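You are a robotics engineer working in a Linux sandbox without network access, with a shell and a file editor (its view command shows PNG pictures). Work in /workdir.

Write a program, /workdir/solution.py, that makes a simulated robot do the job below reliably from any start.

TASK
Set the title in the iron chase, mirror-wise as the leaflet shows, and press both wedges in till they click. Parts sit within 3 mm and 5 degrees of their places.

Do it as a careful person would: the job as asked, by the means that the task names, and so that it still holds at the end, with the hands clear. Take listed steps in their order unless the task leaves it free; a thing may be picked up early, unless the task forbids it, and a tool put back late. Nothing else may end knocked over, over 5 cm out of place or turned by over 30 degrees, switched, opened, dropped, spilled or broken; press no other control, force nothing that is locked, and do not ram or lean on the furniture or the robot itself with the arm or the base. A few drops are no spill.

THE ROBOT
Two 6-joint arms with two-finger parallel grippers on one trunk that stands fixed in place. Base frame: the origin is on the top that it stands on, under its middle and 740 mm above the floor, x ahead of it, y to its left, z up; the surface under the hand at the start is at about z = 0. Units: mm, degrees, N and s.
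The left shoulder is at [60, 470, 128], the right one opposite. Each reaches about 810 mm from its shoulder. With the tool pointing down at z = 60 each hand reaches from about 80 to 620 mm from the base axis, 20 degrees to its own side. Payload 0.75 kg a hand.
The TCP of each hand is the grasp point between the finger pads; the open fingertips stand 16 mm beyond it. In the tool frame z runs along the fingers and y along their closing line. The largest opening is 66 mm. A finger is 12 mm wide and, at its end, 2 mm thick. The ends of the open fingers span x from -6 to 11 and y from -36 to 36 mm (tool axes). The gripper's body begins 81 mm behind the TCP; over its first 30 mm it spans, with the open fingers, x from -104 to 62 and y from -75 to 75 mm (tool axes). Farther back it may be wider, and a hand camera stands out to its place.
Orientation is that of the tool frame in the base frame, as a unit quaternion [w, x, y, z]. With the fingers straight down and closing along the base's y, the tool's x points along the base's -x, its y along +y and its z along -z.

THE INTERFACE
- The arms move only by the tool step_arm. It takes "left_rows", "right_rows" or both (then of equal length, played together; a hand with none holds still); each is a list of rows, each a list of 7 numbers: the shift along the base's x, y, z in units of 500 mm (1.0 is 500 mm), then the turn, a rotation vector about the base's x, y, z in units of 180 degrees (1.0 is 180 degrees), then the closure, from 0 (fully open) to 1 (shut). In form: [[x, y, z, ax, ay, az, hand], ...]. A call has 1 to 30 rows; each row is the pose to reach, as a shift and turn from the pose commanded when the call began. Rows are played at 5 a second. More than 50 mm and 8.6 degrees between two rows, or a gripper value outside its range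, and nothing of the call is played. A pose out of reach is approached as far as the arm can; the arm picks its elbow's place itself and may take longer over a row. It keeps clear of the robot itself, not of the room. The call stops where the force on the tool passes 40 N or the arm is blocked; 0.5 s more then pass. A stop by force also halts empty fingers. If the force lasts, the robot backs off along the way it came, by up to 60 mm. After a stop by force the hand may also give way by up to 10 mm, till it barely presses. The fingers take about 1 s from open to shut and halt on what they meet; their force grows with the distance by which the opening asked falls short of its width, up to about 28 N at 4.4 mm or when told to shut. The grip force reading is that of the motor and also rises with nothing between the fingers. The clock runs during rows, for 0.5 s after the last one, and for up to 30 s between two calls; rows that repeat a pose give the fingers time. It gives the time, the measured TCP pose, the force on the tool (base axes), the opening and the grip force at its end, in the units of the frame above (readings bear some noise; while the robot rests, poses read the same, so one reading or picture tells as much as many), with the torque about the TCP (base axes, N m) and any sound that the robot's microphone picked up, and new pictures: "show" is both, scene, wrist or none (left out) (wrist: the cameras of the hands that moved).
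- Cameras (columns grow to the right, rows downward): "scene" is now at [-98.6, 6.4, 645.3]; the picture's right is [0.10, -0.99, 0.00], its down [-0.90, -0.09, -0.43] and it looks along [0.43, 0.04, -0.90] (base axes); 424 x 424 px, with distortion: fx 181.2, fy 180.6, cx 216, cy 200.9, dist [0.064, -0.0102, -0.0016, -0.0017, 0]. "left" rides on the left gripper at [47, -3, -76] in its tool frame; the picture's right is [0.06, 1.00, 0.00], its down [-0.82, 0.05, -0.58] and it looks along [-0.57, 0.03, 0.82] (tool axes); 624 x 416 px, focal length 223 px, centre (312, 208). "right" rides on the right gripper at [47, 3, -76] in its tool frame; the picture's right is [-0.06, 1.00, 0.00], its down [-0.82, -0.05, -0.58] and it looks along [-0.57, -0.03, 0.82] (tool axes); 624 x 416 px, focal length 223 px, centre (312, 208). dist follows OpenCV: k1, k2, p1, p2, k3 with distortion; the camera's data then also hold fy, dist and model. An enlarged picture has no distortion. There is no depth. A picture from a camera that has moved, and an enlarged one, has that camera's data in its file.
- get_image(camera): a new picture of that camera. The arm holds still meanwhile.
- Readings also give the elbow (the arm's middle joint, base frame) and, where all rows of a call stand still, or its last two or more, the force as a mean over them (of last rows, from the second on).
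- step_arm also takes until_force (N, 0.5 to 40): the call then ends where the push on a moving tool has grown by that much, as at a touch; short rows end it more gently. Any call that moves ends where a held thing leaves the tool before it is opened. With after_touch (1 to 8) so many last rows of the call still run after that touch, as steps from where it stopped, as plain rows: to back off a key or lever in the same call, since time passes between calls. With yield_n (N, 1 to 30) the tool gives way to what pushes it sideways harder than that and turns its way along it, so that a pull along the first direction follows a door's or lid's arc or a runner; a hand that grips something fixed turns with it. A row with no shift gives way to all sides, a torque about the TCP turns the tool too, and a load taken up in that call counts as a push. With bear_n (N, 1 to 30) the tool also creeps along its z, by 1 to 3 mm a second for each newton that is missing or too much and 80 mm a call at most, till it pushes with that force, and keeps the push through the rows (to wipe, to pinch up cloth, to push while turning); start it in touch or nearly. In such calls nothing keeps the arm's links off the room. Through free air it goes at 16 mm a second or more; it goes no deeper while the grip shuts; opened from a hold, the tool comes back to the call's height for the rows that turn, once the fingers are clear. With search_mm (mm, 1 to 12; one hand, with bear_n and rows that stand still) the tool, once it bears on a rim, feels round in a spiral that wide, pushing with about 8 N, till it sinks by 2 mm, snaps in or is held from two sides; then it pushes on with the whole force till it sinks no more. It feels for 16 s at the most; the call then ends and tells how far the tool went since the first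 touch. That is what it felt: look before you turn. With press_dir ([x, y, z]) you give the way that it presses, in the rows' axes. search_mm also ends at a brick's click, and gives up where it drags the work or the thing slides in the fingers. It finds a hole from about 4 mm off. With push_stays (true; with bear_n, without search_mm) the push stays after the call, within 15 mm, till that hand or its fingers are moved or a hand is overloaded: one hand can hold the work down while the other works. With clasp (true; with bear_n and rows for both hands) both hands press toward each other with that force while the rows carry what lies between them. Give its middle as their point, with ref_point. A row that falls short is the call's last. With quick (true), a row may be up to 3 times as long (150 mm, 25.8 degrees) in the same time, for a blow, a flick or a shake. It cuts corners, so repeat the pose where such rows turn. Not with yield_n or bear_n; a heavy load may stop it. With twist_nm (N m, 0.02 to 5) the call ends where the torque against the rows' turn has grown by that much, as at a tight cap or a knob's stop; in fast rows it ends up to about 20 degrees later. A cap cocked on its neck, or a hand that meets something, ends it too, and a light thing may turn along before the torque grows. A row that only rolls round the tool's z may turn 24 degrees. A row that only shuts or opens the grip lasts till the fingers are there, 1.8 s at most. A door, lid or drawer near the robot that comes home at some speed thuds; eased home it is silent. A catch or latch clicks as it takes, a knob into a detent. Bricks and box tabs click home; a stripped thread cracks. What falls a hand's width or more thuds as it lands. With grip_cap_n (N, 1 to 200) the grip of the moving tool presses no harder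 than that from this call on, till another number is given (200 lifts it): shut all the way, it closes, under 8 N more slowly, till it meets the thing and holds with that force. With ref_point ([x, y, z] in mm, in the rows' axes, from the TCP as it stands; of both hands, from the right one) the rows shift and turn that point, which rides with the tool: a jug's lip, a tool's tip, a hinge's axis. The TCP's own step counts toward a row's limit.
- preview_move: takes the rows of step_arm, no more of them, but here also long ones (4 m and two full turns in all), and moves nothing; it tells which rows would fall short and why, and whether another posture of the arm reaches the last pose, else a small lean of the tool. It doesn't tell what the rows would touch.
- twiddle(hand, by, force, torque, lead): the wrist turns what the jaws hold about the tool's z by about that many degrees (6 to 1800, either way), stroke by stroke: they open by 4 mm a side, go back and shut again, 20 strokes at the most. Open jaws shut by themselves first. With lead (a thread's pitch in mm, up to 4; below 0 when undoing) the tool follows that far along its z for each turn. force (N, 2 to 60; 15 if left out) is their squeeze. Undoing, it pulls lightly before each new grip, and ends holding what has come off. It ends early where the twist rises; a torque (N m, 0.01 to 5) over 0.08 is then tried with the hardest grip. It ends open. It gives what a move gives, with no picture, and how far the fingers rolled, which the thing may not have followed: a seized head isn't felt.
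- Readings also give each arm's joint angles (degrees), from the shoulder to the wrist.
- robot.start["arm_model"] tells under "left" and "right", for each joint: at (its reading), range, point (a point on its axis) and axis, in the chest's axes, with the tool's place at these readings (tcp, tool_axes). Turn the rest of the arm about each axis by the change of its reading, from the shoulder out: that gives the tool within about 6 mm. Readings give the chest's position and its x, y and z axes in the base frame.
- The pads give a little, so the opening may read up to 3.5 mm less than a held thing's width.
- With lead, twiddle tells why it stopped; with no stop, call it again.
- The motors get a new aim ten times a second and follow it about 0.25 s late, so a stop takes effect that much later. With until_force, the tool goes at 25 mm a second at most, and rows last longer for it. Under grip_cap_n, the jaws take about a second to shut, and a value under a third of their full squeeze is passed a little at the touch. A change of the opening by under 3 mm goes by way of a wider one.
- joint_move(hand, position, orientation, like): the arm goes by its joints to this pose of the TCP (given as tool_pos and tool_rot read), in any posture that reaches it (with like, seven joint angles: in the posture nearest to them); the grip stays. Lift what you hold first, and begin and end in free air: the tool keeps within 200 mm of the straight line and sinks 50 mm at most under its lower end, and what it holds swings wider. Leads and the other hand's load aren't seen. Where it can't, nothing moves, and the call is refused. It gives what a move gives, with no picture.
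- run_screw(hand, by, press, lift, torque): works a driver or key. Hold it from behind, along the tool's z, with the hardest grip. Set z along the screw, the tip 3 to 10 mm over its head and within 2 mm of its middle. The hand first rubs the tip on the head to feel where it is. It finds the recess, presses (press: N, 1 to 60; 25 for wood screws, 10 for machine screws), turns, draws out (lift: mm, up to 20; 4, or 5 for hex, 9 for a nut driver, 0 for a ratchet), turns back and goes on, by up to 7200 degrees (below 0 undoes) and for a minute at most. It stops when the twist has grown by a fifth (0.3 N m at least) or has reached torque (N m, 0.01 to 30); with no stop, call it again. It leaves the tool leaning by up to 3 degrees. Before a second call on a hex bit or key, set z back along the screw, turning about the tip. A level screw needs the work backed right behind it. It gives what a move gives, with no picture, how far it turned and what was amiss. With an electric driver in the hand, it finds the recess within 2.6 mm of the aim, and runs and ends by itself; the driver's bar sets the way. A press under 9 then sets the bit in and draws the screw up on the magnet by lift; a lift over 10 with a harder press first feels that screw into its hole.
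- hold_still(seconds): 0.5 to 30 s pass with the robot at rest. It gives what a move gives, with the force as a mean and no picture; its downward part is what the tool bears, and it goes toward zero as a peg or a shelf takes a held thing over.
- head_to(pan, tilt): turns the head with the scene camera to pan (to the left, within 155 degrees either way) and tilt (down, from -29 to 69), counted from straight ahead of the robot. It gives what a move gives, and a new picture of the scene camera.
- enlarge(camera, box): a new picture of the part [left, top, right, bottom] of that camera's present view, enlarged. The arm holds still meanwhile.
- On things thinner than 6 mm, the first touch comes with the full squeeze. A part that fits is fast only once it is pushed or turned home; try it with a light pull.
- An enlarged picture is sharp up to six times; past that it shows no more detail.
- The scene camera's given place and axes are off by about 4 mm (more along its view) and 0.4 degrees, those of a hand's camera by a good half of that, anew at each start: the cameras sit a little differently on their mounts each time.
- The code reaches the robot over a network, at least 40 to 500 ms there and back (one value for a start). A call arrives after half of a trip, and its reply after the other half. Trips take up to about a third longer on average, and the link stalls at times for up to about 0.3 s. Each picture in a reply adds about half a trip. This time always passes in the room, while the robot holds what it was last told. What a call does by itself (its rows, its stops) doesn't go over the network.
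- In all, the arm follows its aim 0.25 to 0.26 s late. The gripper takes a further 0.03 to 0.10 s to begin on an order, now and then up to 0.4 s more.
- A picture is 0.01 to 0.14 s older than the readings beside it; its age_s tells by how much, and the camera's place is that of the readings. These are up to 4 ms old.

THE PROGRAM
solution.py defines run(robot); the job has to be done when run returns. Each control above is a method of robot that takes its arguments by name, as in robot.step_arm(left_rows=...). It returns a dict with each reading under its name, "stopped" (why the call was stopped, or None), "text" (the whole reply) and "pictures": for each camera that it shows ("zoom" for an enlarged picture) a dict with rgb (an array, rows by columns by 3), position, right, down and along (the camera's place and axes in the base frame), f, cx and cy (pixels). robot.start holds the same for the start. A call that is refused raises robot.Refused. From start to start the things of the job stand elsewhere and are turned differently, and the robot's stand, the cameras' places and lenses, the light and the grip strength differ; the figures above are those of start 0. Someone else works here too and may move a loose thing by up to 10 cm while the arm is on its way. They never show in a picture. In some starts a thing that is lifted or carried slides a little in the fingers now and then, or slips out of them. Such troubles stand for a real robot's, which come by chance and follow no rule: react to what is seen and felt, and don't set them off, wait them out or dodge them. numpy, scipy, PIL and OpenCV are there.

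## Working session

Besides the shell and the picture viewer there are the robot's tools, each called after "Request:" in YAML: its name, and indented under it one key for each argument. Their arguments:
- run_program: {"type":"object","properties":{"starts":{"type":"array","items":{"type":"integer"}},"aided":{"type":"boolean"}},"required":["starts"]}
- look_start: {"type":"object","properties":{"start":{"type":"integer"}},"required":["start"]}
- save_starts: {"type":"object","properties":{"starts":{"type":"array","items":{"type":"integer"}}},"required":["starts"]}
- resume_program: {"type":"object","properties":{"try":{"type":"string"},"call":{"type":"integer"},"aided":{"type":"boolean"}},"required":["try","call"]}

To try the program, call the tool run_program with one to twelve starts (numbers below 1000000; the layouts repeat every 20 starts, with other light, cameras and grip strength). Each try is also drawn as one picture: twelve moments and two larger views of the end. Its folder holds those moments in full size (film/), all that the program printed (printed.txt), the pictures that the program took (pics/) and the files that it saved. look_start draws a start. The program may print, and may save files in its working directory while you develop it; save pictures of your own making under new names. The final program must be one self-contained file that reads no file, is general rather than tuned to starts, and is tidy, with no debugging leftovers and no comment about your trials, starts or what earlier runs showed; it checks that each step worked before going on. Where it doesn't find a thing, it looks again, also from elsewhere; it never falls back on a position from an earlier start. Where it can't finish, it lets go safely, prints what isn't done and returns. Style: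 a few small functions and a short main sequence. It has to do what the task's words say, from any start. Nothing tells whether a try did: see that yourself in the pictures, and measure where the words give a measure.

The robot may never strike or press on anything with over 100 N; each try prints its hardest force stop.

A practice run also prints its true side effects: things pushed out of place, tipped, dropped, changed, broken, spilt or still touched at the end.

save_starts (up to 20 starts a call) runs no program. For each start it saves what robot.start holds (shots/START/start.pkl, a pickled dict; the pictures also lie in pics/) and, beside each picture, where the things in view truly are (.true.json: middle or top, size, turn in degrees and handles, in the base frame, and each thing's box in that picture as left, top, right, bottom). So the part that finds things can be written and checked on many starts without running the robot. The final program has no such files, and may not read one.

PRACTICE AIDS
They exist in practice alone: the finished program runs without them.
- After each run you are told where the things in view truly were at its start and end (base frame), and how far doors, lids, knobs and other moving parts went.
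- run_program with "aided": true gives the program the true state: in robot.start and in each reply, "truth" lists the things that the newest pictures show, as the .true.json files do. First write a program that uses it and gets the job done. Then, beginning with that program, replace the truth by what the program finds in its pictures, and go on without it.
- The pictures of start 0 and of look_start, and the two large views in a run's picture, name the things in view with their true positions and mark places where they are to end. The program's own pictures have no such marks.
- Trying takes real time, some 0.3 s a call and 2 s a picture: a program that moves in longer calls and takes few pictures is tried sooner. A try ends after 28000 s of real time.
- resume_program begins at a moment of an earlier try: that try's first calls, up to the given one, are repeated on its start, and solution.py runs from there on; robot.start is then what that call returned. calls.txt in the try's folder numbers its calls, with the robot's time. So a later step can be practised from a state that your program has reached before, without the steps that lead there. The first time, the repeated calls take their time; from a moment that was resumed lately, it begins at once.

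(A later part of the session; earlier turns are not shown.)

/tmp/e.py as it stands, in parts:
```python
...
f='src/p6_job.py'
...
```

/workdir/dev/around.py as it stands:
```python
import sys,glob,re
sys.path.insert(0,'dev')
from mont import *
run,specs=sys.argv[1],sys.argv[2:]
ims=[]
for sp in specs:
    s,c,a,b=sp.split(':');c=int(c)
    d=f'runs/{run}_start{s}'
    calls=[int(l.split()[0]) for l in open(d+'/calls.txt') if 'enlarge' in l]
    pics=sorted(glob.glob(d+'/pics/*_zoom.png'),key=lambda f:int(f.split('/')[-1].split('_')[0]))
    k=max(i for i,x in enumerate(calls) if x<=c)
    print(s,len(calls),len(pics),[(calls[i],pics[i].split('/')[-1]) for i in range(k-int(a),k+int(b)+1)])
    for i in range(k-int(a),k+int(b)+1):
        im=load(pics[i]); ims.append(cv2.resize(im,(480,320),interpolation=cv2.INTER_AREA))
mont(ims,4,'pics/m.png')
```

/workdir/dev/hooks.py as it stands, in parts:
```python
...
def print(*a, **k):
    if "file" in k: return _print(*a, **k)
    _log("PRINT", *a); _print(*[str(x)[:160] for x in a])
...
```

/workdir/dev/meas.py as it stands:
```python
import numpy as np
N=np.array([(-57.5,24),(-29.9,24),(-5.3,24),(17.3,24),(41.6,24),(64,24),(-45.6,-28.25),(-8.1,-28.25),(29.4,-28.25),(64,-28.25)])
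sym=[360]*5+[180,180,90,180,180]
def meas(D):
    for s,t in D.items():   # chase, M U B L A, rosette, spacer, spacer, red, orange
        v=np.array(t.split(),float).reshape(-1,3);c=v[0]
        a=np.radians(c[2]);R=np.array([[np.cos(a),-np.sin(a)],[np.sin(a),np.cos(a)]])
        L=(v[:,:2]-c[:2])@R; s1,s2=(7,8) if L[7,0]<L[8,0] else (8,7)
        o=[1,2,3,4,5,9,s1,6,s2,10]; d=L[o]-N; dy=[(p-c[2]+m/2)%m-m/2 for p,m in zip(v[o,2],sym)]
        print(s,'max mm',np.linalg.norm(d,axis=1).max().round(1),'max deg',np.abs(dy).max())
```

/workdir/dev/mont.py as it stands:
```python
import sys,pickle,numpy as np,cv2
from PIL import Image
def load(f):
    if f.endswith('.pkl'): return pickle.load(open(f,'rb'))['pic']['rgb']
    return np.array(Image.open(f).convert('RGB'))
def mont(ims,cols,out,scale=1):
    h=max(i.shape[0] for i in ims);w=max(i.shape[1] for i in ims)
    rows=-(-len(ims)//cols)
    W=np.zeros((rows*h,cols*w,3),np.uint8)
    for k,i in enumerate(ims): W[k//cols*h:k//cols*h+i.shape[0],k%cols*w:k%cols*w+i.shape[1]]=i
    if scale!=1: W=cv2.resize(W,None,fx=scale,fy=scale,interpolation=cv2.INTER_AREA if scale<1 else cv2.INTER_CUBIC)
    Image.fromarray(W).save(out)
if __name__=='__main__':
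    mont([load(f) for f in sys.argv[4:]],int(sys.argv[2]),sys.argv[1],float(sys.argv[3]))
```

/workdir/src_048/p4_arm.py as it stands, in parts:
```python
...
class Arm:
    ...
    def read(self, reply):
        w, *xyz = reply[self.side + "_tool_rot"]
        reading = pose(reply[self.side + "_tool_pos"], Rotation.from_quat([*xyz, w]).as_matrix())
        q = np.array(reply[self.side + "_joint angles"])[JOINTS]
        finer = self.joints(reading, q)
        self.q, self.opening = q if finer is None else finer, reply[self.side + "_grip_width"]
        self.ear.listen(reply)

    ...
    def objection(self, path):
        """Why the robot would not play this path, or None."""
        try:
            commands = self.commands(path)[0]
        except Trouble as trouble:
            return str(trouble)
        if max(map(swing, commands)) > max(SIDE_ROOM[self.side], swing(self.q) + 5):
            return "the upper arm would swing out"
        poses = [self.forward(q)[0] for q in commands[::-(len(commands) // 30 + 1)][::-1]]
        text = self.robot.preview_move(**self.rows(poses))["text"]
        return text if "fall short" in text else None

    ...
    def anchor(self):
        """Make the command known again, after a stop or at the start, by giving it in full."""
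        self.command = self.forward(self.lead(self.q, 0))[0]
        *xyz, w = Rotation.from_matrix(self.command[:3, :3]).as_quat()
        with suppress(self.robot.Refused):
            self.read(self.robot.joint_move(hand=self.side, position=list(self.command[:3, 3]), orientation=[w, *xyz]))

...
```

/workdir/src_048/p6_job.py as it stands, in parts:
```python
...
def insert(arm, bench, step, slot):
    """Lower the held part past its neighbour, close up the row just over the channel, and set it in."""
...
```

View /workdir/pics/m.png

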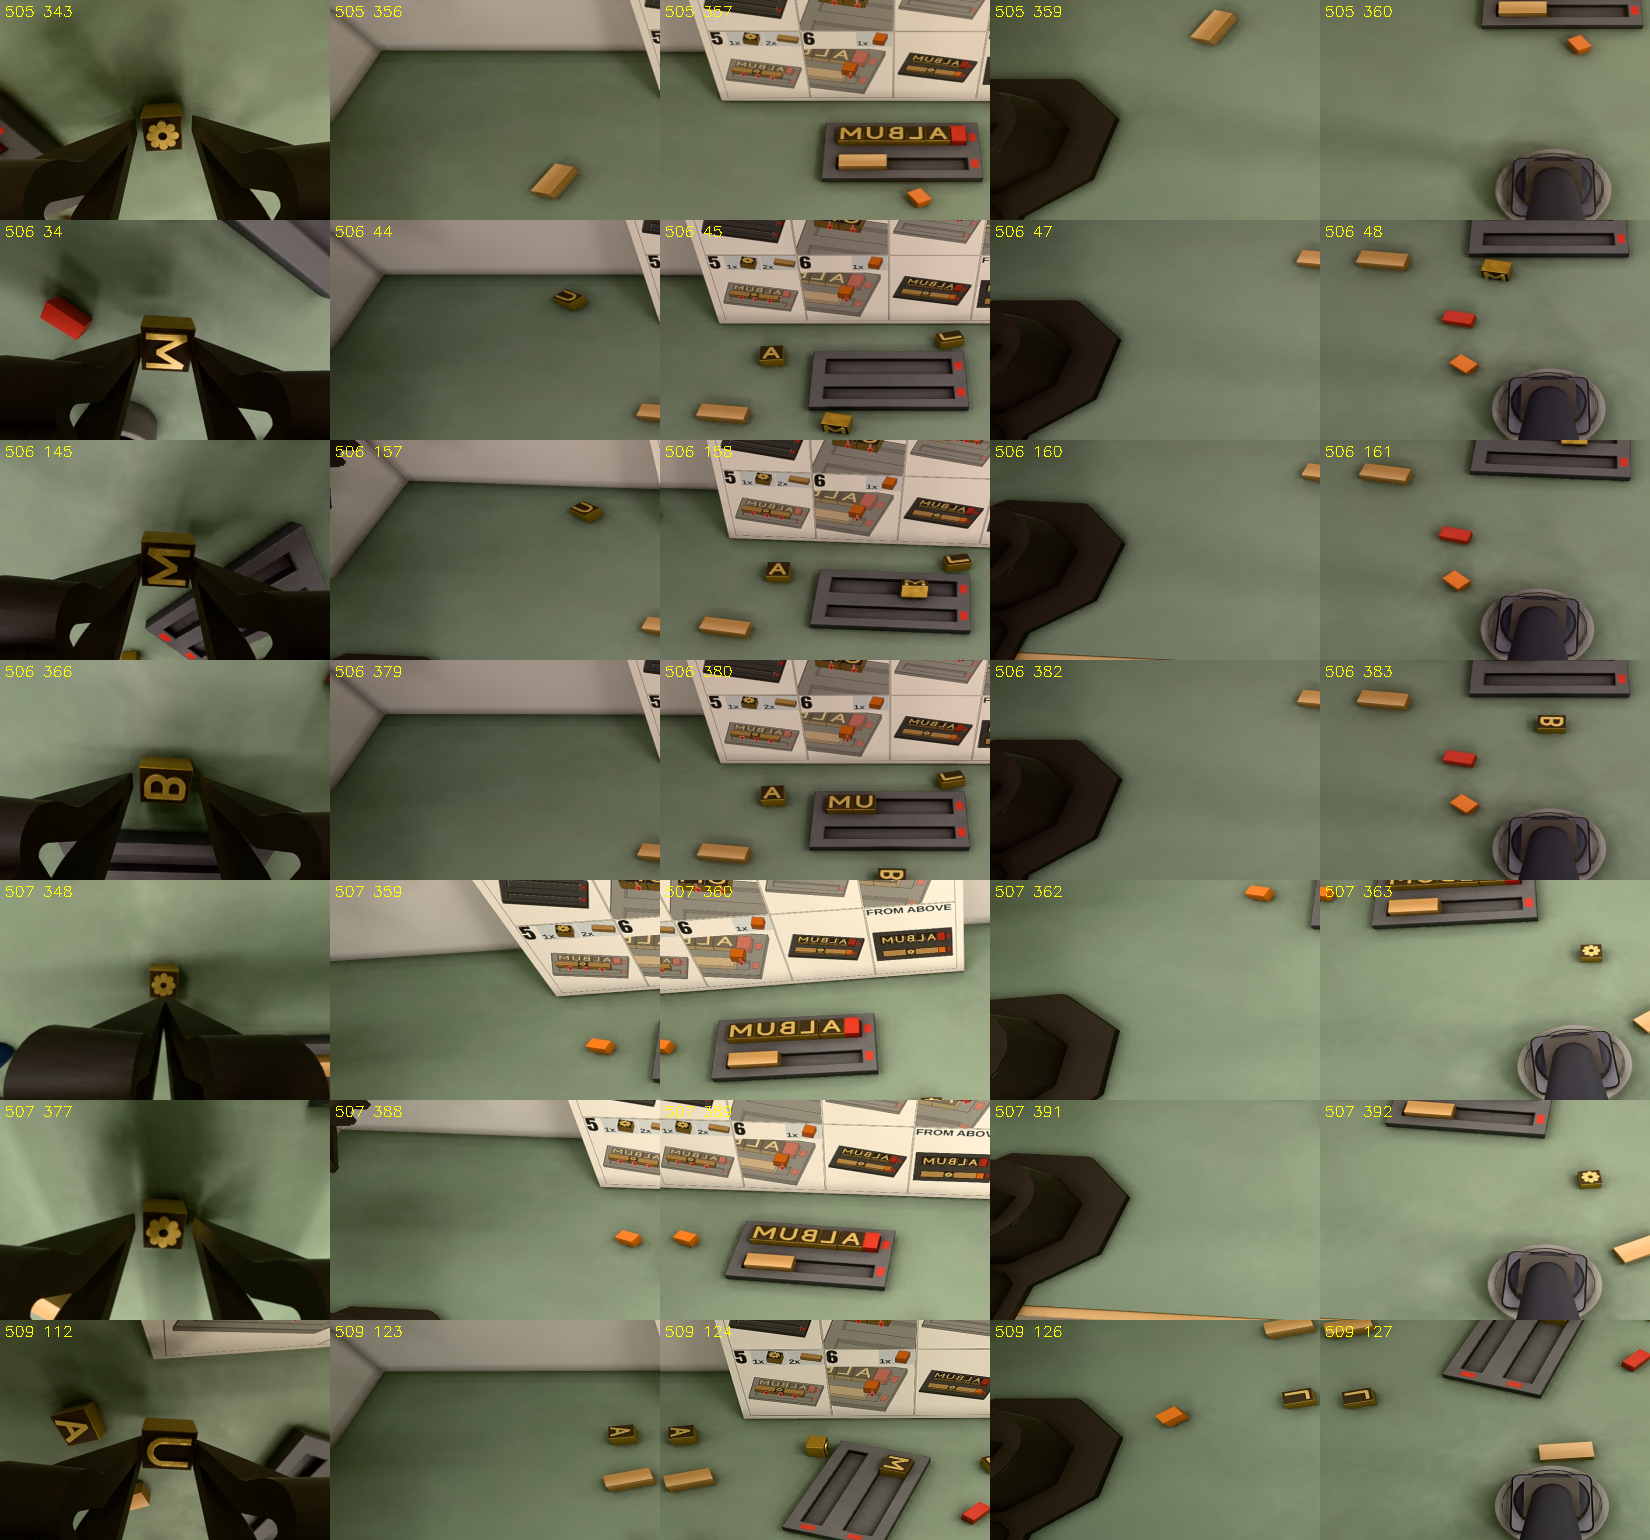

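Request:
run_program:
  starts: [512,513,514,515,516,517,518,519]
  aided: false

```text
start 512: the program ran to its end; ended at 541 s after 512 calls; force stops 0; side effects: none; picture: runs/050_start512/film.png
truly, at the start (base frame, mm): iron chase middle [321.0, -2.0, 9.0], turned -89.0 degrees; letter m type middle [199.0, -91.0, 12.0], turned -94.0 degrees; letter u type middle [492.0, 271.0, 12.0], turned 130.0 degrees; letter b type middle [270.0, -121.0, 12.0], turned -87.0 degrees; letter l type middle [189.0, 131.0, 12.0], turned -44.0 degrees; letter a type middle [364.0, 179.0, 12.0], turned 145.0 degrees; rosette type middle [164.0, -210.0, 12.0], turned -52.0 degrees; wooden spacer middle [252.0, 276.0, 10.0], turned 114.0 degrees; wooden spacer middle [166.0, 19.0, 10.0], turned -82.0 degrees; red wedge middle [276.0, -230.0, 11.0], turned -31.0 degrees; orange wedge middle [352.0, 241.0, 11.0], turned 55.0 degrees; title leaflet middle [469.0, -34.0, 147.0], turned -92.0 degrees; red handle middle [305.0, -325.0, 45.0], turned -90.0 degrees; green handle middle [375.0, -325.0, 45.0], turned -90.0 degrees; blue handle middle [235.0, -325.0, 45.0], turned -90.0 degrees; white handle middle [335.0, -390.0, 45.0], turned -90.0 degrees
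truly, at the end (base frame, mm): iron chase middle [321.0, -2.0, 9.0], turned -89.0 degrees; letter m type middle [344.0, 56.0, 20.0], turned -89.0 degrees; letter u type middle [344.0, 29.0, 20.0], turned -89.0 degrees; letter b type middle [345.0, 5.0, 20.0], turned -89.0 degrees; letter l type middle [345.0, -17.0, 20.0], turned -89.0 degrees; letter a type middle [346.0, -42.0, 20.0], turned -88.0 degrees; rosette type middle [292.0, 7.0, 20.0], turned -89.0 degrees; wooden spacer middle [293.0, -30.0, 18.0], turned 91.0 degrees; wooden spacer middle [292.0, 44.0, 18.0], turned -89.0 degrees; red wedge middle [347.0, -64.0, 19.0], turned 92.0 degrees; orange wedge middle [295.0, -66.0, 19.0], turned -88.0 degrees; yellow handle middle [235.0, -390.0, 45.0], turned -90.0 degrees; white handle middle [335.0, -390.0, 45.0], turned -90.0 degrees; blue handle middle [235.0, -325.0, 45.0], turned -90.0 degrees; red handle middle [305.0, -325.0, 45.0], turned -90.0 degrees; ferrule middle [225.0, -460.0, 7.0], turned -90.0 degrees
The title is set, and both wedges have clicked.

start 513: the program ran to its end; ended at 562 s after 503 calls; force stops 0; side effects: none; picture: runs/050_start513/film.png
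truly, at the start (base frame, mm): iron chase middle [251.0, -78.0, 9.0], turned 91.0 degrees; letter m type middle [313.0, -229.0, 12.0], turned 73.0 degrees; letter u type middle [463.0, 297.0, 12.0], turned 28.0 degrees; letter b type middle [249.0, 86.0, 12.0], turned 96.0 degrees; letter l type middle [139.0, 55.0, 12.0], turned -155.0 degrees; letter a type middle [372.0, 107.0, 12.0], turned 83.0 degrees; rosette type middle [147.0, -120.0, 12.0], turned -11.0 degrees; wooden spacer middle [290.0, 294.0, 10.0], turned -103.0 degrees; wooden spacer middle [352.0, -162.0, 10.0], turned -90.0 degrees; red wedge middle [95.0, -62.0, 11.0], turned 126.0 degrees; orange wedge middle [203.0, 253.0, 11.0], turned 51.0 degrees; title leaflet middle [482.0, 0.0, 147.0], turned -90.0 degrees; green handle middle [375.0, -325.0, 45.0], turned -90.0 degrees; red handle middle [305.0, -325.0, 45.0], turned -90.0 degrees; blue handle middle [235.0, -325.0, 45.0], turned -90.0 degrees; white handle middle [335.0, -390.0, 45.0], turned -90.0 degrees
truly, at the end (base frame, mm): iron chase middle [251.0, -78.0, 9.0], turned 91.0 degrees; letter m type middle [228.0, -136.0, 20.0], turned 91.0 degrees; letter u type middle [227.0, -109.0, 20.0], turned 92.0 degrees; letter b type middle [227.0, -85.0, 20.0], turned 92.0 degrees; letter l type middle [227.0, -63.0, 20.0], turned 92.0 degrees; letter a type middle [226.0, -39.0, 20.0], turned 92.0 degrees; rosette type middle [279.0, -86.0, 20.0], turned 1.0 degrees; wooden spacer middle [280.0, -123.0, 18.0], turned -89.0 degrees; wooden spacer middle [278.0, -49.0, 18.0], turned -89.0 degrees; red wedge middle [225.0, -15.0, 19.0], turned 92.0 degrees; orange wedge middle [277.0, -13.0, 19.0], turned 92.0 degrees; yellow handle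 middle [235.0, -390.0, 45.0], turned -90.0 degrees; white handle middle [335.0, -390.0, 45.0], turned -90.0 degrees; red handle middle [305.0, -325.0, 45.0], turned -90.0 degrees; blue handle middle [235.0, -325.0, 45.0], turned -90.0 degrees; ferrule middle [225.0, -460.0, 7.0], turned -90.0 degrees
Looking again: the right arm was stopped
The title is set, and both wedges have clicked.

start 514: the program ran to its end; ended at 608 s after 453 calls; force stops 0; side effects: none; picture: runs/050_start514/film.png
truly, at the start (base frame, mm): iron chase middle [320.0, 7.0, 9.0], turned -100.0 degrees; letter m type middle [286.0, -173.0, 12.0], turned 154.0 degrees; letter u type middle [294.0, 264.0, 12.0], turned -174.0 degrees; letter b type middle [112.0, -154.0, 12.0], turned -147.0 degrees; letter l type middle [244.0, 243.0, 12.0], turned -102.0 degrees; letter a type middle [120.0, 156.0, 12.0], turned -153.0 degrees; rosette type middle [350.0, -278.0, 12.0], turned -33.0 degrees; wooden spacer middle [167.0, 93.0, 10.0], turned -169.0 degrees; wooden spacer middle [113.0, -27.0, 10.0], turned 143.0 degrees; red wedge middle [201.0, -174.0, 11.0], turned -134.0 degrees; orange wedge middle [358.0, 136.0, 11.0], turned -107.0 degrees; title leaflet middle [481.0, -7.0, 147.0], turned -90.0 degrees; red handle middle [305.0, -325.0, 45.0], turned -90.0 degrees; green handle middle [375.0, -325.0, 45.0], turned -90.0 degrees; blue handle middle [235.0, -325.0, 45.0], turned -90.0 degrees; white handle middle [335.0, -390.0, 45.0], turned -90.0 degrees
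truly, at the end (base frame, mm): iron chase middle [320.0, 7.0, 9.0], turned -100.0 degrees; letter m type middle [354.0, 60.0, 20.0], turned -100.0 degrees; letter u type middle [349.0, 33.0, 20.0], turned -100.0 degrees; letter b type middle [346.0, 9.0, 20.0], turned -100.0 degrees; letter l type middle [342.0, -12.0, 20.0], turned -100.0 degrees; letter a type middle [337.0, -37.0, 20.0], turned -100.0 degrees; rosette type middle [295.0, 21.0, 20.0], turned -100.0 degrees; wooden spacer middle [287.0, -16.0, 18.0], turned 80.0 degrees; wooden spacer middle [301.0, 57.0, 18.0], turned 80.0 degrees; red wedge middle [333.0, -59.0, 19.0], turned -100.0 degrees; orange wedge middle [282.0, -50.0, 19.0], turned -100.0 degrees; yellow handle middle [235.0, -390.0, 45.0], turned -90.0 degrees; white handle middle [335.0, -390.0, 45.0], turned -90.0 degrees; red handle middle [305.0, -325.0, 45.0], turned -90.0 degrees; blue handle middle [235.0, -325.0, 45.0], turned -90.0 degrees; ferrule middle [225.0, -460.0, 7.0], turned -90.0 degrees
The title is set, and both wedges have clicked.

start 515: the program ran to its end; ended at 472 s after 476 calls; force stops 0; side effects: none; picture: runs/050_start515/film.png
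truly, at the start (base frame, mm): iron chase middle [295.0, 126.0, 9.0], turned -93.0 degrees; letter m type middle [166.0, -230.0, 12.0], turned 77.0 degrees; letter u type middle [333.0, -19.0, 12.0], turned -132.0 degrees; letter b type middle [115.0, 236.0, 12.0], turned 95.0 degrees; letter l type middle [128.0, 102.0, 12.0], turned -135.0 degrees; letter a type middle [276.0, 288.0, 12.0], turned 164.0 degrees; rosette type middle [325.0, -173.0, 12.0], turned -156.0 degrees; wooden spacer middle [338.0, 438.0, 10.0], turned -136.0 degrees; wooden spacer middle [179.0, -8.0, 10.0], turned -21.0 degrees; red wedge middle [299.0, -70.0, 11.0], turned -87.0 degrees; orange wedge middle [382.0, 54.0, 11.0], turned -25.0 degrees; title leaflet middle [482.0, 100.0, 147.0], turned -90.0 degrees; red handle middle [305.0, -225.0, 45.0], turned -90.0 degrees; green handle middle [375.0, -225.0, 45.0], turned -90.0 degrees; blue handle middle [235.0, -225.0, 45.0], turned -90.0 degrees; white handle middle [335.0, -290.0, 45.0], turned -90.0 degrees
truly, at the end (base frame, mm): iron chase middle [295.0, 126.0, 9.0], turned -93.0 degrees; letter m type middle [322.0, 182.0, 20.0], turned -93.0 degrees; letter u type middle [321.0, 155.0, 20.0], turned -93.0 degrees; letter b type middle [319.0, 130.0, 20.0], turned -93.0 degrees; letter l type middle [318.0, 108.0, 20.0], turned -93.0 degrees; letter a type middle [316.0, 83.0, 20.0], turned -93.0 degrees; rosette type middle [268.0, 136.0, 20.0], turned -3.0 degrees; wooden spacer middle [270.0, 173.0, 18.0], turned 87.0 degrees; wooden spacer middle [265.0, 98.0, 18.0], turned -93.0 degrees; red wedge middle [315.0, 61.0, 19.0], turned -93.0 degrees; orange wedge middle [263.0, 64.0, 19.0], turned 87.0 degrees;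 iron tool stand middle [310.0, -470.0, 17.0], turned -90.0 degrees; ferrule middle [225.0, -415.0, 7.0], turned -90.0 degrees; ferrule middle [225.0, -470.0, 7.0], turned -90.0 degrees; tool leaflet middle [481.0, -470.0, 147.0], turned -90.0 degrees; ferrule middle [225.0, -360.0, 7.0], turned -90.0 degrees
The title is set, and both wedges have clicked.

start 516: the program ran to its end; ended at 506 s after 546 calls; force stops 1, the hardest at 41 N; side effects: none; picture: runs/050_start516/film.png
truly, at the start (base frame, mm): iron chase middle [247.0, -13.0, 9.0], turned 75.0 degrees; letter m type middle [62.0, -90.0, 12.0], turned 90.0 degrees; letter u type middle [121.0, 341.0, 12.0], turned -178.0 degrees; letter b type middle [86.0, 46.0, 12.0], turned -92.0 degrees; letter l type middle [155.0, 221.0, 12.0], turned 133.0 degrees; letter a type middle [267.0, 368.0, 12.0], turned 132.0 degrees; rosette type middle [15.0, -180.0, 12.0], turned 112.0 degrees; wooden spacer middle [300.0, 226.0, 10.0], turned 27.0 degrees; wooden spacer middle [209.0, -217.0, 10.0], turned -143.0 degrees; red wedge middle [259.0, -159.0, 11.0], turned 74.0 degrees; orange wedge middle [221.0, 244.0, 11.0], turned 67.0 degrees; title leaflet middle [425.0, 43.0, 147.0], turned -90.0 degrees; green handle middle [325.0, -275.0, 45.0], turned -90.0 degrees; red handle middle [255.0, -275.0, 45.0], turned -90.0 degrees; blue handle middle [185.0, -275.0, 45.0], turned -90.0 degrees; white handle middle [285.0, -340.0, 45.0], turned -90.0 degrees
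truly, at the end (base frame, mm): iron chase middle [247.0, -13.0, 9.0], turned 75.0 degrees; letter m type middle [209.0, -62.0, 20.0], turned 75.0 degrees; letter u type middle [216.0, -36.0, 20.0], turned 75.0 degrees; letter b type middle [223.0, -13.0, 20.0], turned 75.0 degrees; letter l type middle [228.0, 9.0, 20.0], turned 75.0 degrees; letter a type middle [235.0, 33.0, 20.0], turned 75.0 degrees; rosette type middle [271.0, -29.0, 20.0], turned 165.0 degrees; wooden spacer middle [262.0, -64.0, 18.0], turned 75.0 degrees; wooden spacer middle [282.0, 7.0, 18.0], turned -105.0 degrees; red wedge middle [241.0, 55.0, 19.0], turned 75.0 degrees; orange wedge middle [291.0, 41.0, 19.0], turned 74.0 degrees; tool leaflet middle [431.0, -520.0, 147.0], turned -90.0 degrees; white handle middle [285.0, -340.0, 45.0], turned -90.0 degrees; iron tool stand middle [260.0, -520.0, 17.0], turned -90.0 degrees; yellow handle middle [185.0, -340.0, 45.0], turned -90.0 degrees; ferrule middle [175.0, -465.0, 7.0], turned -90.0 degrees
Looking again: the left arm was stopped
The title is set, and both wedges have clicked.

start 517: the program ran to its end; ended at 705 s after 500 calls; force stops 0; side effects: none; picture: runs/050_start517/film.png
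truly, at the start (base frame, mm): iron chase middle [286.0, -25.0, 9.0], turned -84.0 degrees; letter m type middle [215.0, -219.0, 12.0], turned -12.0 degrees; letter u type middle [187.0, -75.0, 12.0], turned -118.0 degrees; letter b type middle [140.0, -201.0, 12.0], turned -153.0 degrees; letter l type middle [78.0, 259.0, 12.0], turned 161.0 degrees; letter a type middle [306.0, 151.0, 12.0], turned -114.0 degrees; rosette type middle [99.0, -305.0, 12.0], turned 114.0 degrees; wooden spacer middle [218.0, 181.0, 10.0], turned -179.0 degrees; wooden spacer middle [336.0, -212.0, 10.0], turned 34.0 degrees; red wedge middle [211.0, -169.0, 11.0], turned 102.0 degrees; orange wedge middle [128.0, 31.0, 11.0], turned 126.0 degrees; title leaflet middle [459.0, 44.0, 147.0], turned -83.0 degrees; green handle middle [375.0, -325.0, 45.0], turned -90.0 degrees; red handle middle [305.0, -325.0, 45.0], turned -90.0 degrees; blue handle middle [235.0, -325.0, 45.0], turned -90.0 degrees; white handle middle [335.0, -390.0, 45.0], turned -90.0 degrees
truly, at the end (base frame, mm): iron chase middle [286.0, -25.0, 9.0], turned -84.0 degrees; letter m type middle [304.0, 35.0, 20.0], turned -84.0 degrees; letter u type middle [307.0, 8.0, 20.0], turned -84.0 degrees; letter b type middle [309.0, -16.0, 20.0], turned -84.0 degrees; letter l type middle [312.0, -38.0, 20.0], turned -84.0 degrees; letter a type middle [313.0, -63.0, 20.0], turned -84.0 degrees; rosette type middle [257.0, -19.0, 20.0], turned 96.0 degrees; wooden spacer middle [253.0, 18.0, 18.0], turned 96.0 degrees; wooden spacer middle [261.0, -56.0, 18.0], turned 96.0 degrees; red wedge middle [316.0, -86.0, 19.0], turned 96.0 degrees; orange wedge middle [264.0, -91.0, 19.0], turned 96.0 degrees;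 yellow handle middle [235.0, -390.0, 45.0], turned -90.0 degrees; white handle middle [335.0, -390.0, 45.0], turned -90.0 degrees; red handle middle [305.0, -325.0, 45.0], turned -90.0 degrees; blue handle middle [235.0, -325.0, 45.0], turned -90.0 degrees; ferrule middle [225.0, -460.0, 7.0], turned -90.0 degrees
Looking again: the spacer is not where it was
The title is set, and both wedges have clicked.

start 518: the program ran to its end; ended at 630 s after 520 calls; force stops 0; side effects: none; picture: runs/050_start518/film.png
truly, at the start (base frame, mm): iron chase middle [241.0, -23.0, 9.0], turned -2.0 degrees; letter m type middle [347.0, -121.0, 12.0], turned -114.0 degrees; letter u type middle [402.0, 334.0, 12.0], turned -163.0 degrees; letter b type middle [68.0, -128.0, 12.0], turned 73.0 degrees; letter l type middle [467.0, 265.0, 12.0], turned -92.0 degrees; letter a type middle [159.0, 265.0, 12.0], turned 171.0 degrees; rosette type middle [251.0, -177.0, 12.0], turned 72.0 degrees; wooden spacer middle [159.0, 179.0, 10.0], turned 64.0 degrees; wooden spacer middle [211.0, -221.0, 10.0], turned -179.0 degrees; red wedge middle [281.0, 87.0, 11.0], turned 7.0 degrees; orange wedge middle [252.0, 292.0, 11.0], turned -132.0 degrees; title leaflet middle [470.0, 5.0, 147.0], turned -89.0 degrees; green handle middle [375.0, -325.0, 45.0], turned -90.0 degrees; red handle middle [305.0, -325.0, 45.0], turned -90.0 degrees; blue handle middle [235.0, -325.0, 45.0], turned -90.0 degrees; white handle middle [335.0, -390.0, 45.0], turned -90.0 degrees
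truly, at the end (base frame, mm): iron chase middle [241.0, -23.0, 9.0], turned -2.0 degrees; letter m type middle [185.0, 3.0, 20.0], turned -2.0 degrees; letter u type middle [212.0, 1.0, 20.0], turned -2.0 degrees; letter b type middle [236.0, 2.0, 20.0], turned -1.0 degrees; letter l type middle [258.0, 0.0, 20.0], turned -1.0 degrees; letter a type middle [283.0, -1.0, 20.0], turned -2.0 degrees; rosette type middle [231.0, -50.0, 20.0], turned -2.0 degrees; wooden spacer middle [268.0, -52.0, 18.0], turned -1.0 degrees; wooden spacer middle [194.0, -50.0, 18.0], turned 178.0 degrees; red wedge middle [305.0, -1.0, 19.0], turned -2.0 degrees; orange wedge middle [304.0, -53.0, 19.0], turned 179.0 degrees; yellow handle middle [235.0, -390.0, 45.0], turned -90.0 degrees; white handle middle [335.0, -390.0, 45.0], turned -90.0 degrees; blue handle middle [235.0, -325.0, 45.0], turned -90.0 degrees; red handle middle [305.0, -325.0, 45.0], turned -90.0 degrees; ferrule middle [225.0, -460.0, 7.0], turned -90.0 degrees
Looking again: the letter L is not seen in the fingers
Looking again: the left arm was stopped
The title is set, and both wedges have clicked.

start 519: the program ran to its end; ended at 693 s after 589 calls; force stops 0; side effects: none; picture: runs/050_start519/film.png
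truly, at the start (base frame, mm): iron chase middle [333.0, 90.0, 9.0], turned -89.0 degrees; letter m type middle [197.0, 100.0, 12.0], turned -127.0 degrees; letter u type middle [92.0, 261.0, 12.0], turned -6.0 degrees; letter b type middle [307.0, -93.0, 12.0], turned 56.0 degrees; letter l type middle [239.0, 224.0, 12.0], turned 156.0 degrees; letter a type middle [143.0, 206.0, 12.0], turned 171.0 degrees; rosette type middle [475.0, -180.0, 12.0], turned 95.0 degrees; wooden spacer middle [312.0, 386.0, 10.0], turned -162.0 degrees; wooden spacer middle [153.0, -66.0, 10.0], turned -145.0 degrees; red wedge middle [354.0, -148.0, 11.0], turned -122.0 degrees; orange wedge middle [312.0, 245.0, 11.0], turned -100.0 degrees; title leaflet middle [482.0, 100.0, 147.0], turned -90.0 degrees; green handle middle [375.0, -225.0, 45.0], turned -90.0 degrees; red handle middle [305.0, -225.0, 45.0], turned -90.0 degrees; blue handle middle [235.0, -225.0, 45.0], turned -90.0 degrees; white handle middle [335.0, -290.0, 45.0], turned -90.0 degrees
truly, at the end (base frame, mm): iron chase middle [333.0, 90.0, 9.0], turned -89.0 degrees; letter m type middle [356.0, 147.0, 20.0], turned -90.0 degrees; letter u type middle [356.0, 120.0, 20.0], turned -89.0 degrees; letter b type middle [357.0, 96.0, 20.0], turned -89.0 degrees; letter l type middle [357.0, 74.0, 20.0], turned -89.0 degrees; letter a type middle [357.0, 49.0, 20.0], turned -89.0 degrees; rosette type middle [304.0, 98.0, 20.0], turned 1.0 degrees; wooden spacer middle [305.0, 135.0, 18.0], turned 91.0 degrees; wooden spacer middle [305.0, 61.0, 18.0], turned -89.0 degrees; red wedge middle [358.0, 26.0, 19.0], turned 91.0 degrees; orange wedge middle [306.0, 26.0, 19.0], turned -89.0 degrees; iron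 tool stand middle [310.0, -470.0, 17.0], turned -90.0 degrees; ferrule middle [225.0, -470.0, 7.0], turned -90.0 degrees; ferrule middle [225.0, -415.0, 7.0], turned -90.0 degrees; tool leaflet middle [481.0, -470.0, 147.0], turned -90.0 degrees; ferrule middle [225.0, -525.0, 7.0], turned -90.0 degrees
Looking again: the spacer is not where it was
The title is set, and both wedges have clicked.
```

```bash
cd /workdir && cmp solution.py final_049.py && python3 dev/around.py 049 505:358:0:0 505:380:3:1 | cut -c1-200
```

```text
505 88 88 [(358, '394_zoom.png')]
505 88 88 [(361, '397_zoom.png'), (368, '405_zoom.png'), (373, '410_zoom.png'), (379, '416_zoom.png'), (383, '420_zoom.png')]
```

View /workdir/pics/m.png

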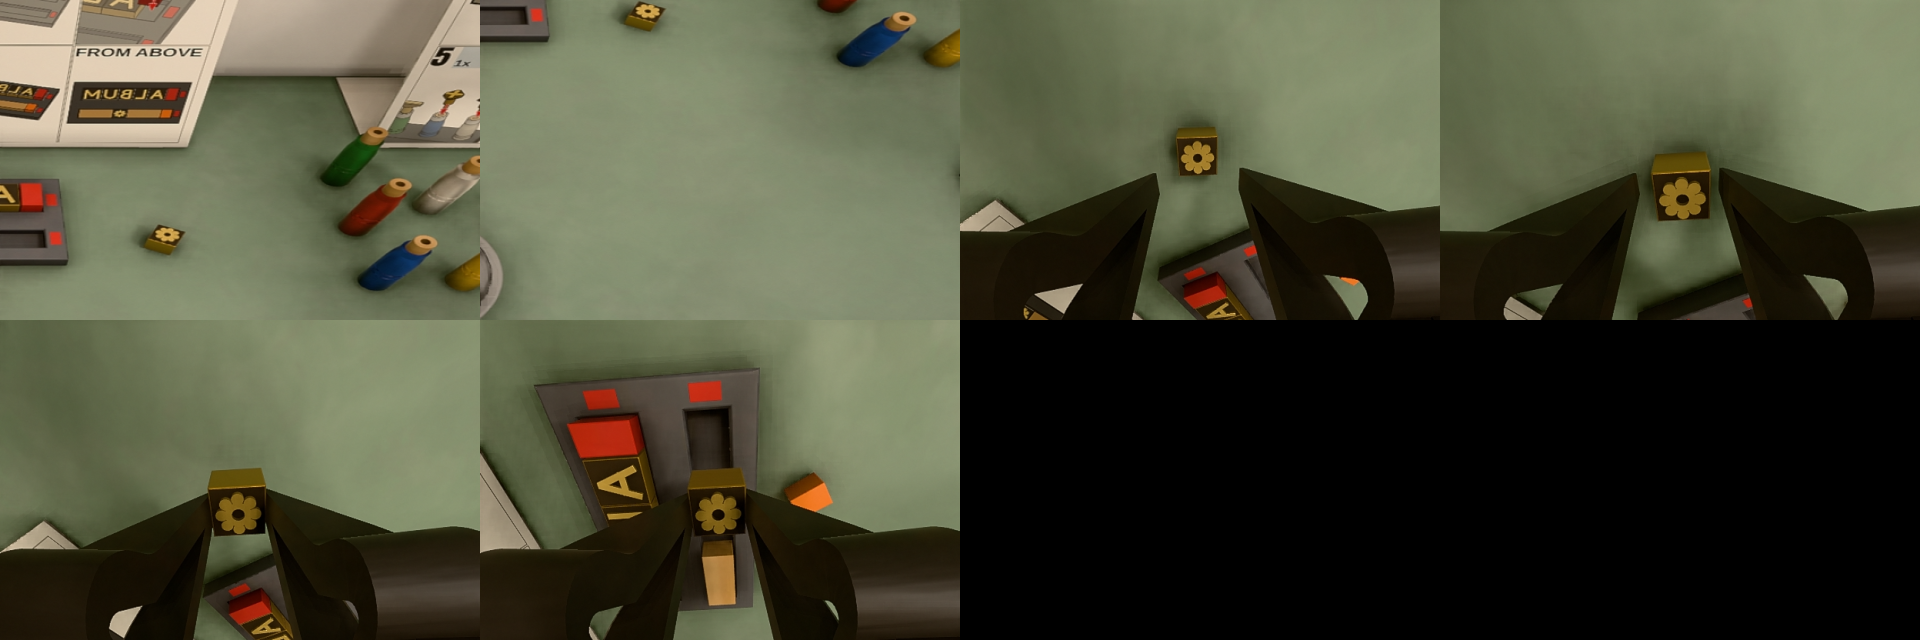

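```bash
cd /workdir; python3 - <<'E'
exec(open('/workdir/dev/meas.py').read())
meas({
512:"321 -2 -89 344 56 -89 344 29 -89 345 5 -89 345 -17 -89 346 -42 -88 292 7 -89 293 -30 91 292 44 -89 347 -64 92 295 -66 -88",
513:"251 -78 91 228 -136 91 227 -109 92 227 -85 92 227 -63 92 226 -39 92 279 -86 1 280 -123 -89 278 -49 -89 225 -15 92 277 -13 92",
514:"320 7 -100 354 60 -100 349 33 -100 346 9 -100 342 -12 -100 337 -37 -100 295 21 -100 287 -16 80 301 57 80 333 -59 -100 282 -50 -100",
515:"295 126 -93 322 182 -93 321 155 -93 319 130 -93 318 108 -93 316 83 -93 268 136 -3 270 173 87 265 98 -93 315 61 -93 263 64 87",
516:"247 -13 75 209 -62 75 216 -36 75 223 -13 75 228 9 75 235 33 75 271 -29 165 262 -64 75 282 7 -105 241 55 75 291 41 74",
517:"286 -25 -84 304 35 -84 307 8 -84 309 -16 -84 312 -38 -84 313 -63 -84 257 -19 96 253 18 96 261 -56 96 316 -86 96 264 -91 96",
518:"241 -23 -2 185 3 -2 212 1 -2 236 2 -1 258 0 -1 283 -1 -2 231 -50 -2 268 -52 -1 194 -50 178 305 -1 -2 304 -53 179",
519:"333 90 -89 356 147 -90 356 120 -89 357 96 -89 357 74 -89 357 49 -89 304 98 1 305 135 91 305 61 -89 358 26 91 306 26 -89"})
import sys,glob
sys.path.insert(0,'dev')
from mont import *
ims=[]
for s in (513,516,518):
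    d=f'runs/050_start{s}'
    rows=[l.split() for l in open(d+'/calls.txt')]
    for c in [int(r[0]) for r in rows[2:] if r[3]=='joint_move']:
        calls=[int(r[0]) for r in rows if r[3]=='enlarge']
        pics=sorted(glob.glob(d+'/pics/*_zoom.png'),key=lambda f:int(f.split('/')[-1].split('_')[0]))
        k=max(i for i,x in enumerate(calls) if x<=c)
        print(s,c,[r[0]+':'+r[1]+':'+r[3][:4] for r in rows[c-12:c+12] if r[3]!='preview_move'])
        for i in (k-1,k,k+1,k+2,k+3):
            im=cv2.resize(load(pics[i]),(384,256),interpolation=cv2.INTER_AREA); cv2.putText(im,f'{s} {calls[i]}',(4,16),0,0.5,(255,255,0),1); ims.append(im)
mont(ims,5,'pics/m.png')
E
```

```text
512 max mm 1.9 max deg 1.0
513 max mm 2.2 max deg 1.0
514 max mm 2.6 max deg 0.0
515 max mm 0.9 max deg 0.0
516 max mm 1.5 max deg 1.0
517 max mm 1.7 max deg 0.0
518 max mm 1.4 max deg 1.0
519 max mm 1.0 max deg 1.0
513 32 ['21:36.5:enla', '23:40.0:step', '25:41.8:step', '26:42.0:enla', '28:43.5:step', '29:44.8:step', '31:47.2:step', '32:48.1:join', '33:49.8:hold', '36:54.4:step', '37:55.6:head', '38:55.9:enla', '39:56.4:enla', '40:56.8:enla', '41:57.2:enla', '42:57.6:enla', '43:58.1:enla']
516 77 ['67:74.6:step', '69:76.1:step', '70:76.2:enla', '72:77.5:step', '74:78.6:step', '76:79.9:step', '77:80.7:join', '78:81.9:step', '80:83.8:step', '83:89.1:step', '84:91.3:step', '85:92.4:head', '86:92.5:enla', '87:92.8:enla', '88:93.2:enla', '89:93.5:enla']
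518 202 ['192:257.6:step', '193:257.9:enla', '194:259.8:step', '196:262.1:step', '197:262.4:enla', '198:264.3:hold', '201:266.3:step', '202:267.3:join', '205:273.4:step', '206:275.2:step', '207:276.6:head', '208:277.1:enla', '209:277.7:enla', '210:278.4:enla', '211:279.0:enla', '212:279.6:enla', '213:280.2:enla']
```

View /workdir/pics/m.png

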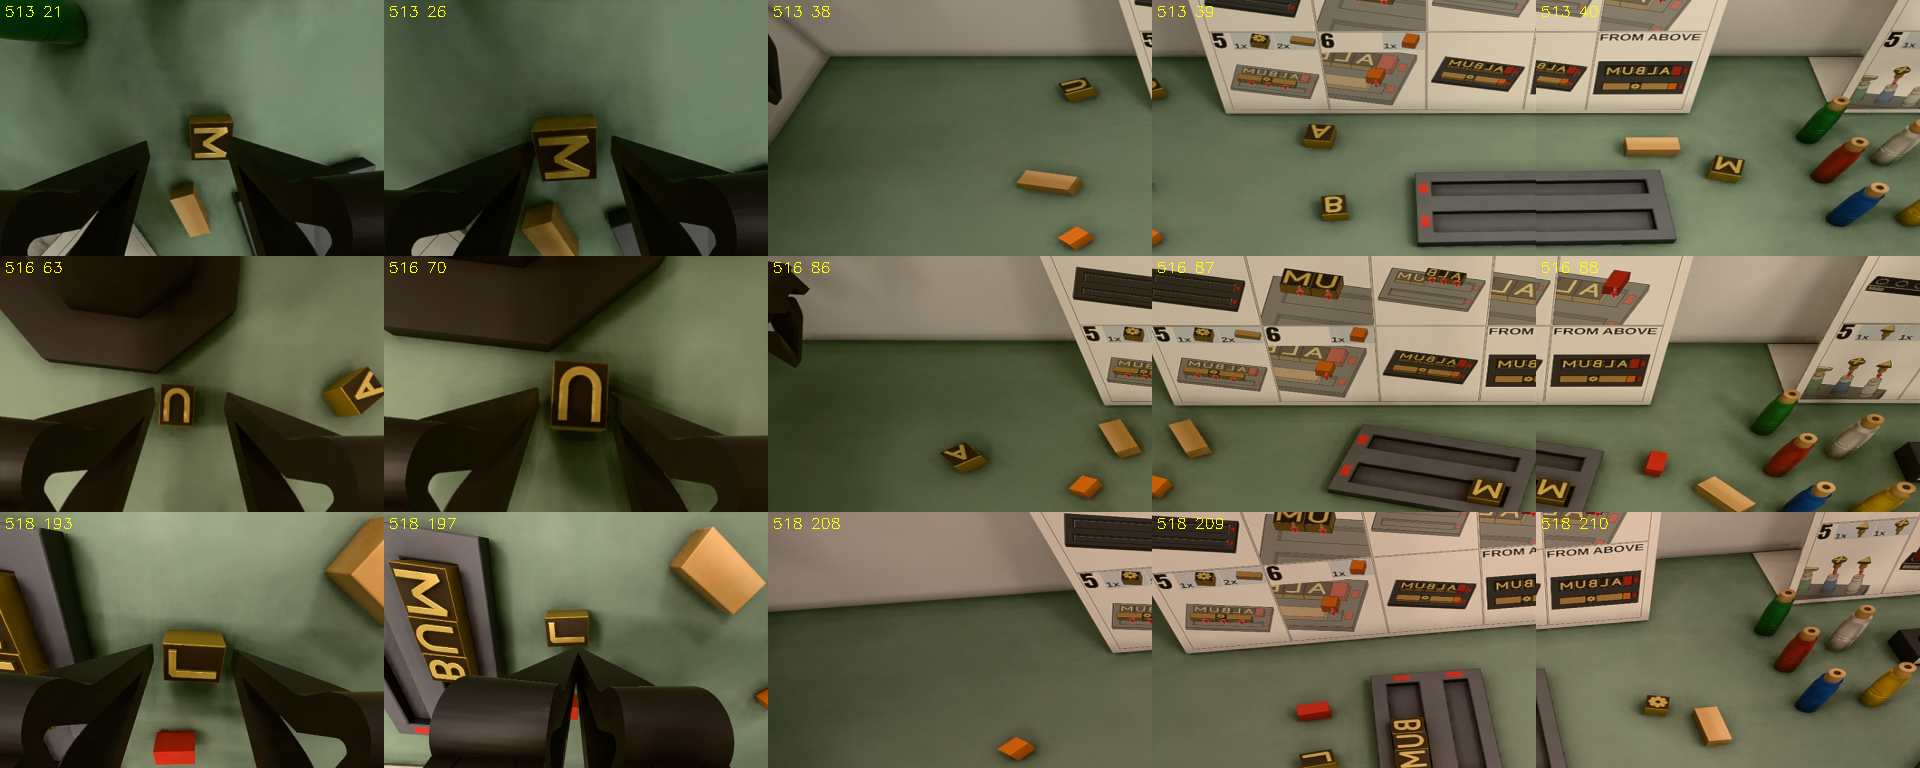

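```bash
cd /workdir && cat > solution.py <<'E'
import numpy as np
def run(robot):
    s = robot.start
    print({k[5:]: v for k, v in s.items() if k.startswith("left_")}, s.get("stopped"))
    for dz in (2, 4, 8, 12):
        r = robot.step_arm(left_rows=[[0, 0, dz / 500, 0, 0, 0, 1 - s["left_grip_width"] / 66]] * 3)
        print(dz, r["left_tool_pos"], r["left_wrist_force"], r["left_moment"], r["stopped"])
E
```

```text
(no output)
```

Request:
resume_program:
  try: "050_start516"
  call: 74
  aided: false

```text
start 516: the program ran to its end; ended at 83 s after 4 calls; force stops 0; side effects: none; picture: runs/051_start516/film.png
truly, at the start (base frame, mm): iron chase middle [247.0, -13.0, 9.0], turned 75.0 degrees; letter m type middle [62.0, -90.0, 12.0], turned 90.0 degrees; letter u type middle [121.0, 341.0, 12.0], turned -178.0 degrees; letter b type middle [86.0, 46.0, 12.0], turned -92.0 degrees; letter l type middle [155.0, 221.0, 12.0], turned 133.0 degrees; letter a type middle [267.0, 368.0, 12.0], turned 132.0 degrees; rosette type middle [15.0, -180.0, 12.0], turned 112.0 degrees; wooden spacer middle [300.0, 226.0, 10.0], turned 27.0 degrees; wooden spacer middle [209.0, -217.0, 10.0], turned -143.0 degrees; red wedge middle [259.0, -159.0, 11.0], turned 74.0 degrees; orange wedge middle [221.0, 244.0, 11.0], turned 67.0 degrees; title leaflet middle [425.0, 43.0, 147.0], turned -90.0 degrees; green handle middle [325.0, -275.0, 45.0], turned -90.0 degrees; red handle middle [255.0, -275.0, 45.0], turned -90.0 degrees; blue handle middle [185.0, -275.0, 45.0], turned -90.0 degrees; white handle middle [285.0, -340.0, 45.0], turned -90.0 degrees
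truly, at the end (base frame, mm): iron chase middle [247.0, -13.0, 9.0], turned 75.0 degrees; letter m type middle [210.0, -58.0, 20.0], turned 75.0 degrees; letter b type middle [86.0, 46.0, 12.0], turned -92.0 degrees; letter a type middle [267.0, 368.0, 12.0], turned 132.0 degrees; rosette type middle [15.0, -180.0, 12.0], turned 112.0 degrees; wooden spacer middle [300.0, 226.0, 10.0], turned 27.0 degrees; wooden spacer middle [209.0, -217.0, 10.0], turned -143.0 degrees; red wedge middle [259.0, -159.0, 11.0], turned 74.0 degrees; orange wedge middle [221.0, 244.0, 11.0], turned 67.0 degrees; tool leaflet middle [431.0, -520.0, 147.0], turned -90.0 degrees; white handle middle [285.0, -340.0, 45.0], turned -90.0 degrees; iron tool stand middle [260.0, -520.0, 17.0], turned -90.0 degrees; yellow handle middle [185.0, -340.0, 45.0], turned -90.0 degrees; ferrule middle [175.0, -465.0, 7.0], turned -90.0 degrees; ferrule middle [175.0, -410.0, 7.0], turned -90.0 degrees; red handle middle [255.0, -275.0, 45.0], turned -90.0 degrees
{'tool_pos': [110.4, 330.2, 14.6], 'tool_rot': [-0.255, 0.643, 0.693, 0.205], 'wrist_force': [-2.3, -1.1, 39.0], 'moment': [0.04, -0.07, -0.03], 'grip_width': 37.9, 'grasp_force': 0.0, 'joint angles': [75.4, 7.7, 0.0, 137.4, -4.1, 73.0, -7.8], 'elbow': [85.3, 372.8, 416.1]} None
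2 [110.4, 330.2, 14.6] [0.7, -4.8, 31.6] [0.06, 0.02, 0.04] None
4 [110.5, 330.2, 14.7] [1.9, -5.0, 16.6] [0.02, 0.05, 0.09] None
8 [110.1, 331.9, 17.5] [0.9, -3.5, -3.7] [-0.09, -0.1, -0.01] None
12 [108.9, 334.8, 28.8] [0.0, -0.2, -4.8] [-0.07, -0.11, 0.03] None
```

Request:
resume_program:
  try: "050_start516"
  call: 76
  aided: false

```text
start 516: the program ran to its end; ended at 84 s after 4 calls; force stops 1, the hardest at 41 N; side effects: none; picture: runs/052_start516/film.png
truly, at the start (base frame, mm): iron chase middle [247.0, -13.0, 9.0], turned 75.0 degrees; letter m type middle [62.0, -90.0, 12.0], turned 90.0 degrees; letter u type middle [121.0, 341.0, 12.0], turned -178.0 degrees; letter b type middle [86.0, 46.0, 12.0], turned -92.0 degrees; letter l type middle [155.0, 221.0, 12.0], turned 133.0 degrees; letter a type middle [267.0, 368.0, 12.0], turned 132.0 degrees; rosette type middle [15.0, -180.0, 12.0], turned 112.0 degrees; wooden spacer middle [300.0, 226.0, 10.0], turned 27.0 degrees; wooden spacer middle [209.0, -217.0, 10.0], turned -143.0 degrees; red wedge middle [259.0, -159.0, 11.0], turned 74.0 degrees; orange wedge middle [221.0, 244.0, 11.0], turned 67.0 degrees; title leaflet middle [425.0, 43.0, 147.0], turned -90.0 degrees; green handle middle [325.0, -275.0, 45.0], turned -90.0 degrees; red handle middle [255.0, -275.0, 45.0], turned -90.0 degrees; blue handle middle [185.0, -275.0, 45.0], turned -90.0 degrees; white handle middle [285.0, -340.0, 45.0], turned -90.0 degrees
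truly, at the end (base frame, mm): iron chase middle [247.0, -13.0, 9.0], turned 75.0 degrees; letter m type middle [210.0, -58.0, 20.0], turned 75.0 degrees; letter u type middle [121.0, 341.0, 12.0], turned -178.0 degrees; letter b type middle [86.0, 46.0, 12.0], turned -92.0 degrees; letter a type middle [267.0, 368.0, 12.0], turned 132.0 degrees; rosette type middle [15.0, -180.0, 12.0], turned 112.0 degrees; wooden spacer middle [300.0, 226.0, 10.0], turned 27.0 degrees; wooden spacer middle [209.0, -217.0, 10.0], turned -143.0 degrees; red wedge middle [259.0, -159.0, 11.0], turned 74.0 degrees; orange wedge middle [221.0, 244.0, 11.0], turned 67.0 degrees; tool leaflet middle [431.0, -520.0, 147.0], turned -90.0 degrees; white handle middle [285.0, -340.0, 45.0], turned -90.0 degrees; iron tool stand middle [260.0, -520.0, 17.0], turned -90.0 degrees; yellow handle middle [185.0, -340.0, 45.0], turned -90.0 degrees; ferrule middle [175.0, -465.0, 7.0], turned -90.0 degrees; ferrule middle [175.0, -410.0, 7.0], turned -90.0 degrees
{'tool_pos': [110.5, 330.3, 14.8], 'tool_rot': [-0.255, 0.643, 0.692, 0.206], 'wrist_force': [-1.4, -1.2, 2.1], 'moment': [-0.06, -0.1, -0.02], 'grip_width': 37.9, 'grasp_force': 0.0, 'joint angles': [75.4, 7.7, 0.0, 137.4, -4.1, 73.1, -7.8], 'elbow': [85.3, 372.8, 416.1]} stopped in row 2 (left hand): the force on the tool passed its limit at 41 N (the readings are from after the stop); the commanded pose is now the measured one
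2 [110.4, 330.6, 15.2] [-0.3, -1.3, -2.1] [-0.12, -0.07, 0.07] None
4 [109.9, 332.2, 18.7] [0.3, -1.1, -4.1] [-0.11, -0.09, 0.03] None
8 [109.7, 333.8, 26.4] [-1.0, 1.6, -4.3] [-0.14, -0.11, 0.03] None
12 [110.2, 333.3, 38.0] [-0.1, 0.3, -4.0] [-0.11, -0.07, 0.03] None
```

```bash
cd /workdir && cp final_049.py solution.py
```

```text
(no output)
```

```bash
cd /workdir && awk '$1>44 && $1<72 && $4!="preview_move"{printf "%s:%s:%s ", $1,$2,substr($4,1,4)}' runs/050_start516/calls.txt; ls runs/050_start516/pics | grep zoom.png | head -16 | tr '\n' ' '
```

```text
45:50.0:step 46:50.0:enla 47:51.5:step 49:53.2:step 50:53.3:enla 57:61.4:step 58:63.0:step 61:68.3:step 62:70.7:step 63:70.8:enla 65:73.5:step 67:74.6:step 69:76.1:step 70:76.2:enla 009_zoom.png 010_zoom.png 011_zoom.png 012_zoom.png 013_zoom.png 014_zoom.png 024_zoom.png 029_zoom.png 036_zoom.png 041_zoom.png 046_zoom.png 052_zoom.png 057_zoom.png 072_zoom.png 080_zoom.png 099_zoom.png 
```

Request:
save_starts:
  starts: [516]

```text
shots/516: start.pkl, pics/000_scene.true.json, pics/000_right.true.json, pics/000_left.true.json
```

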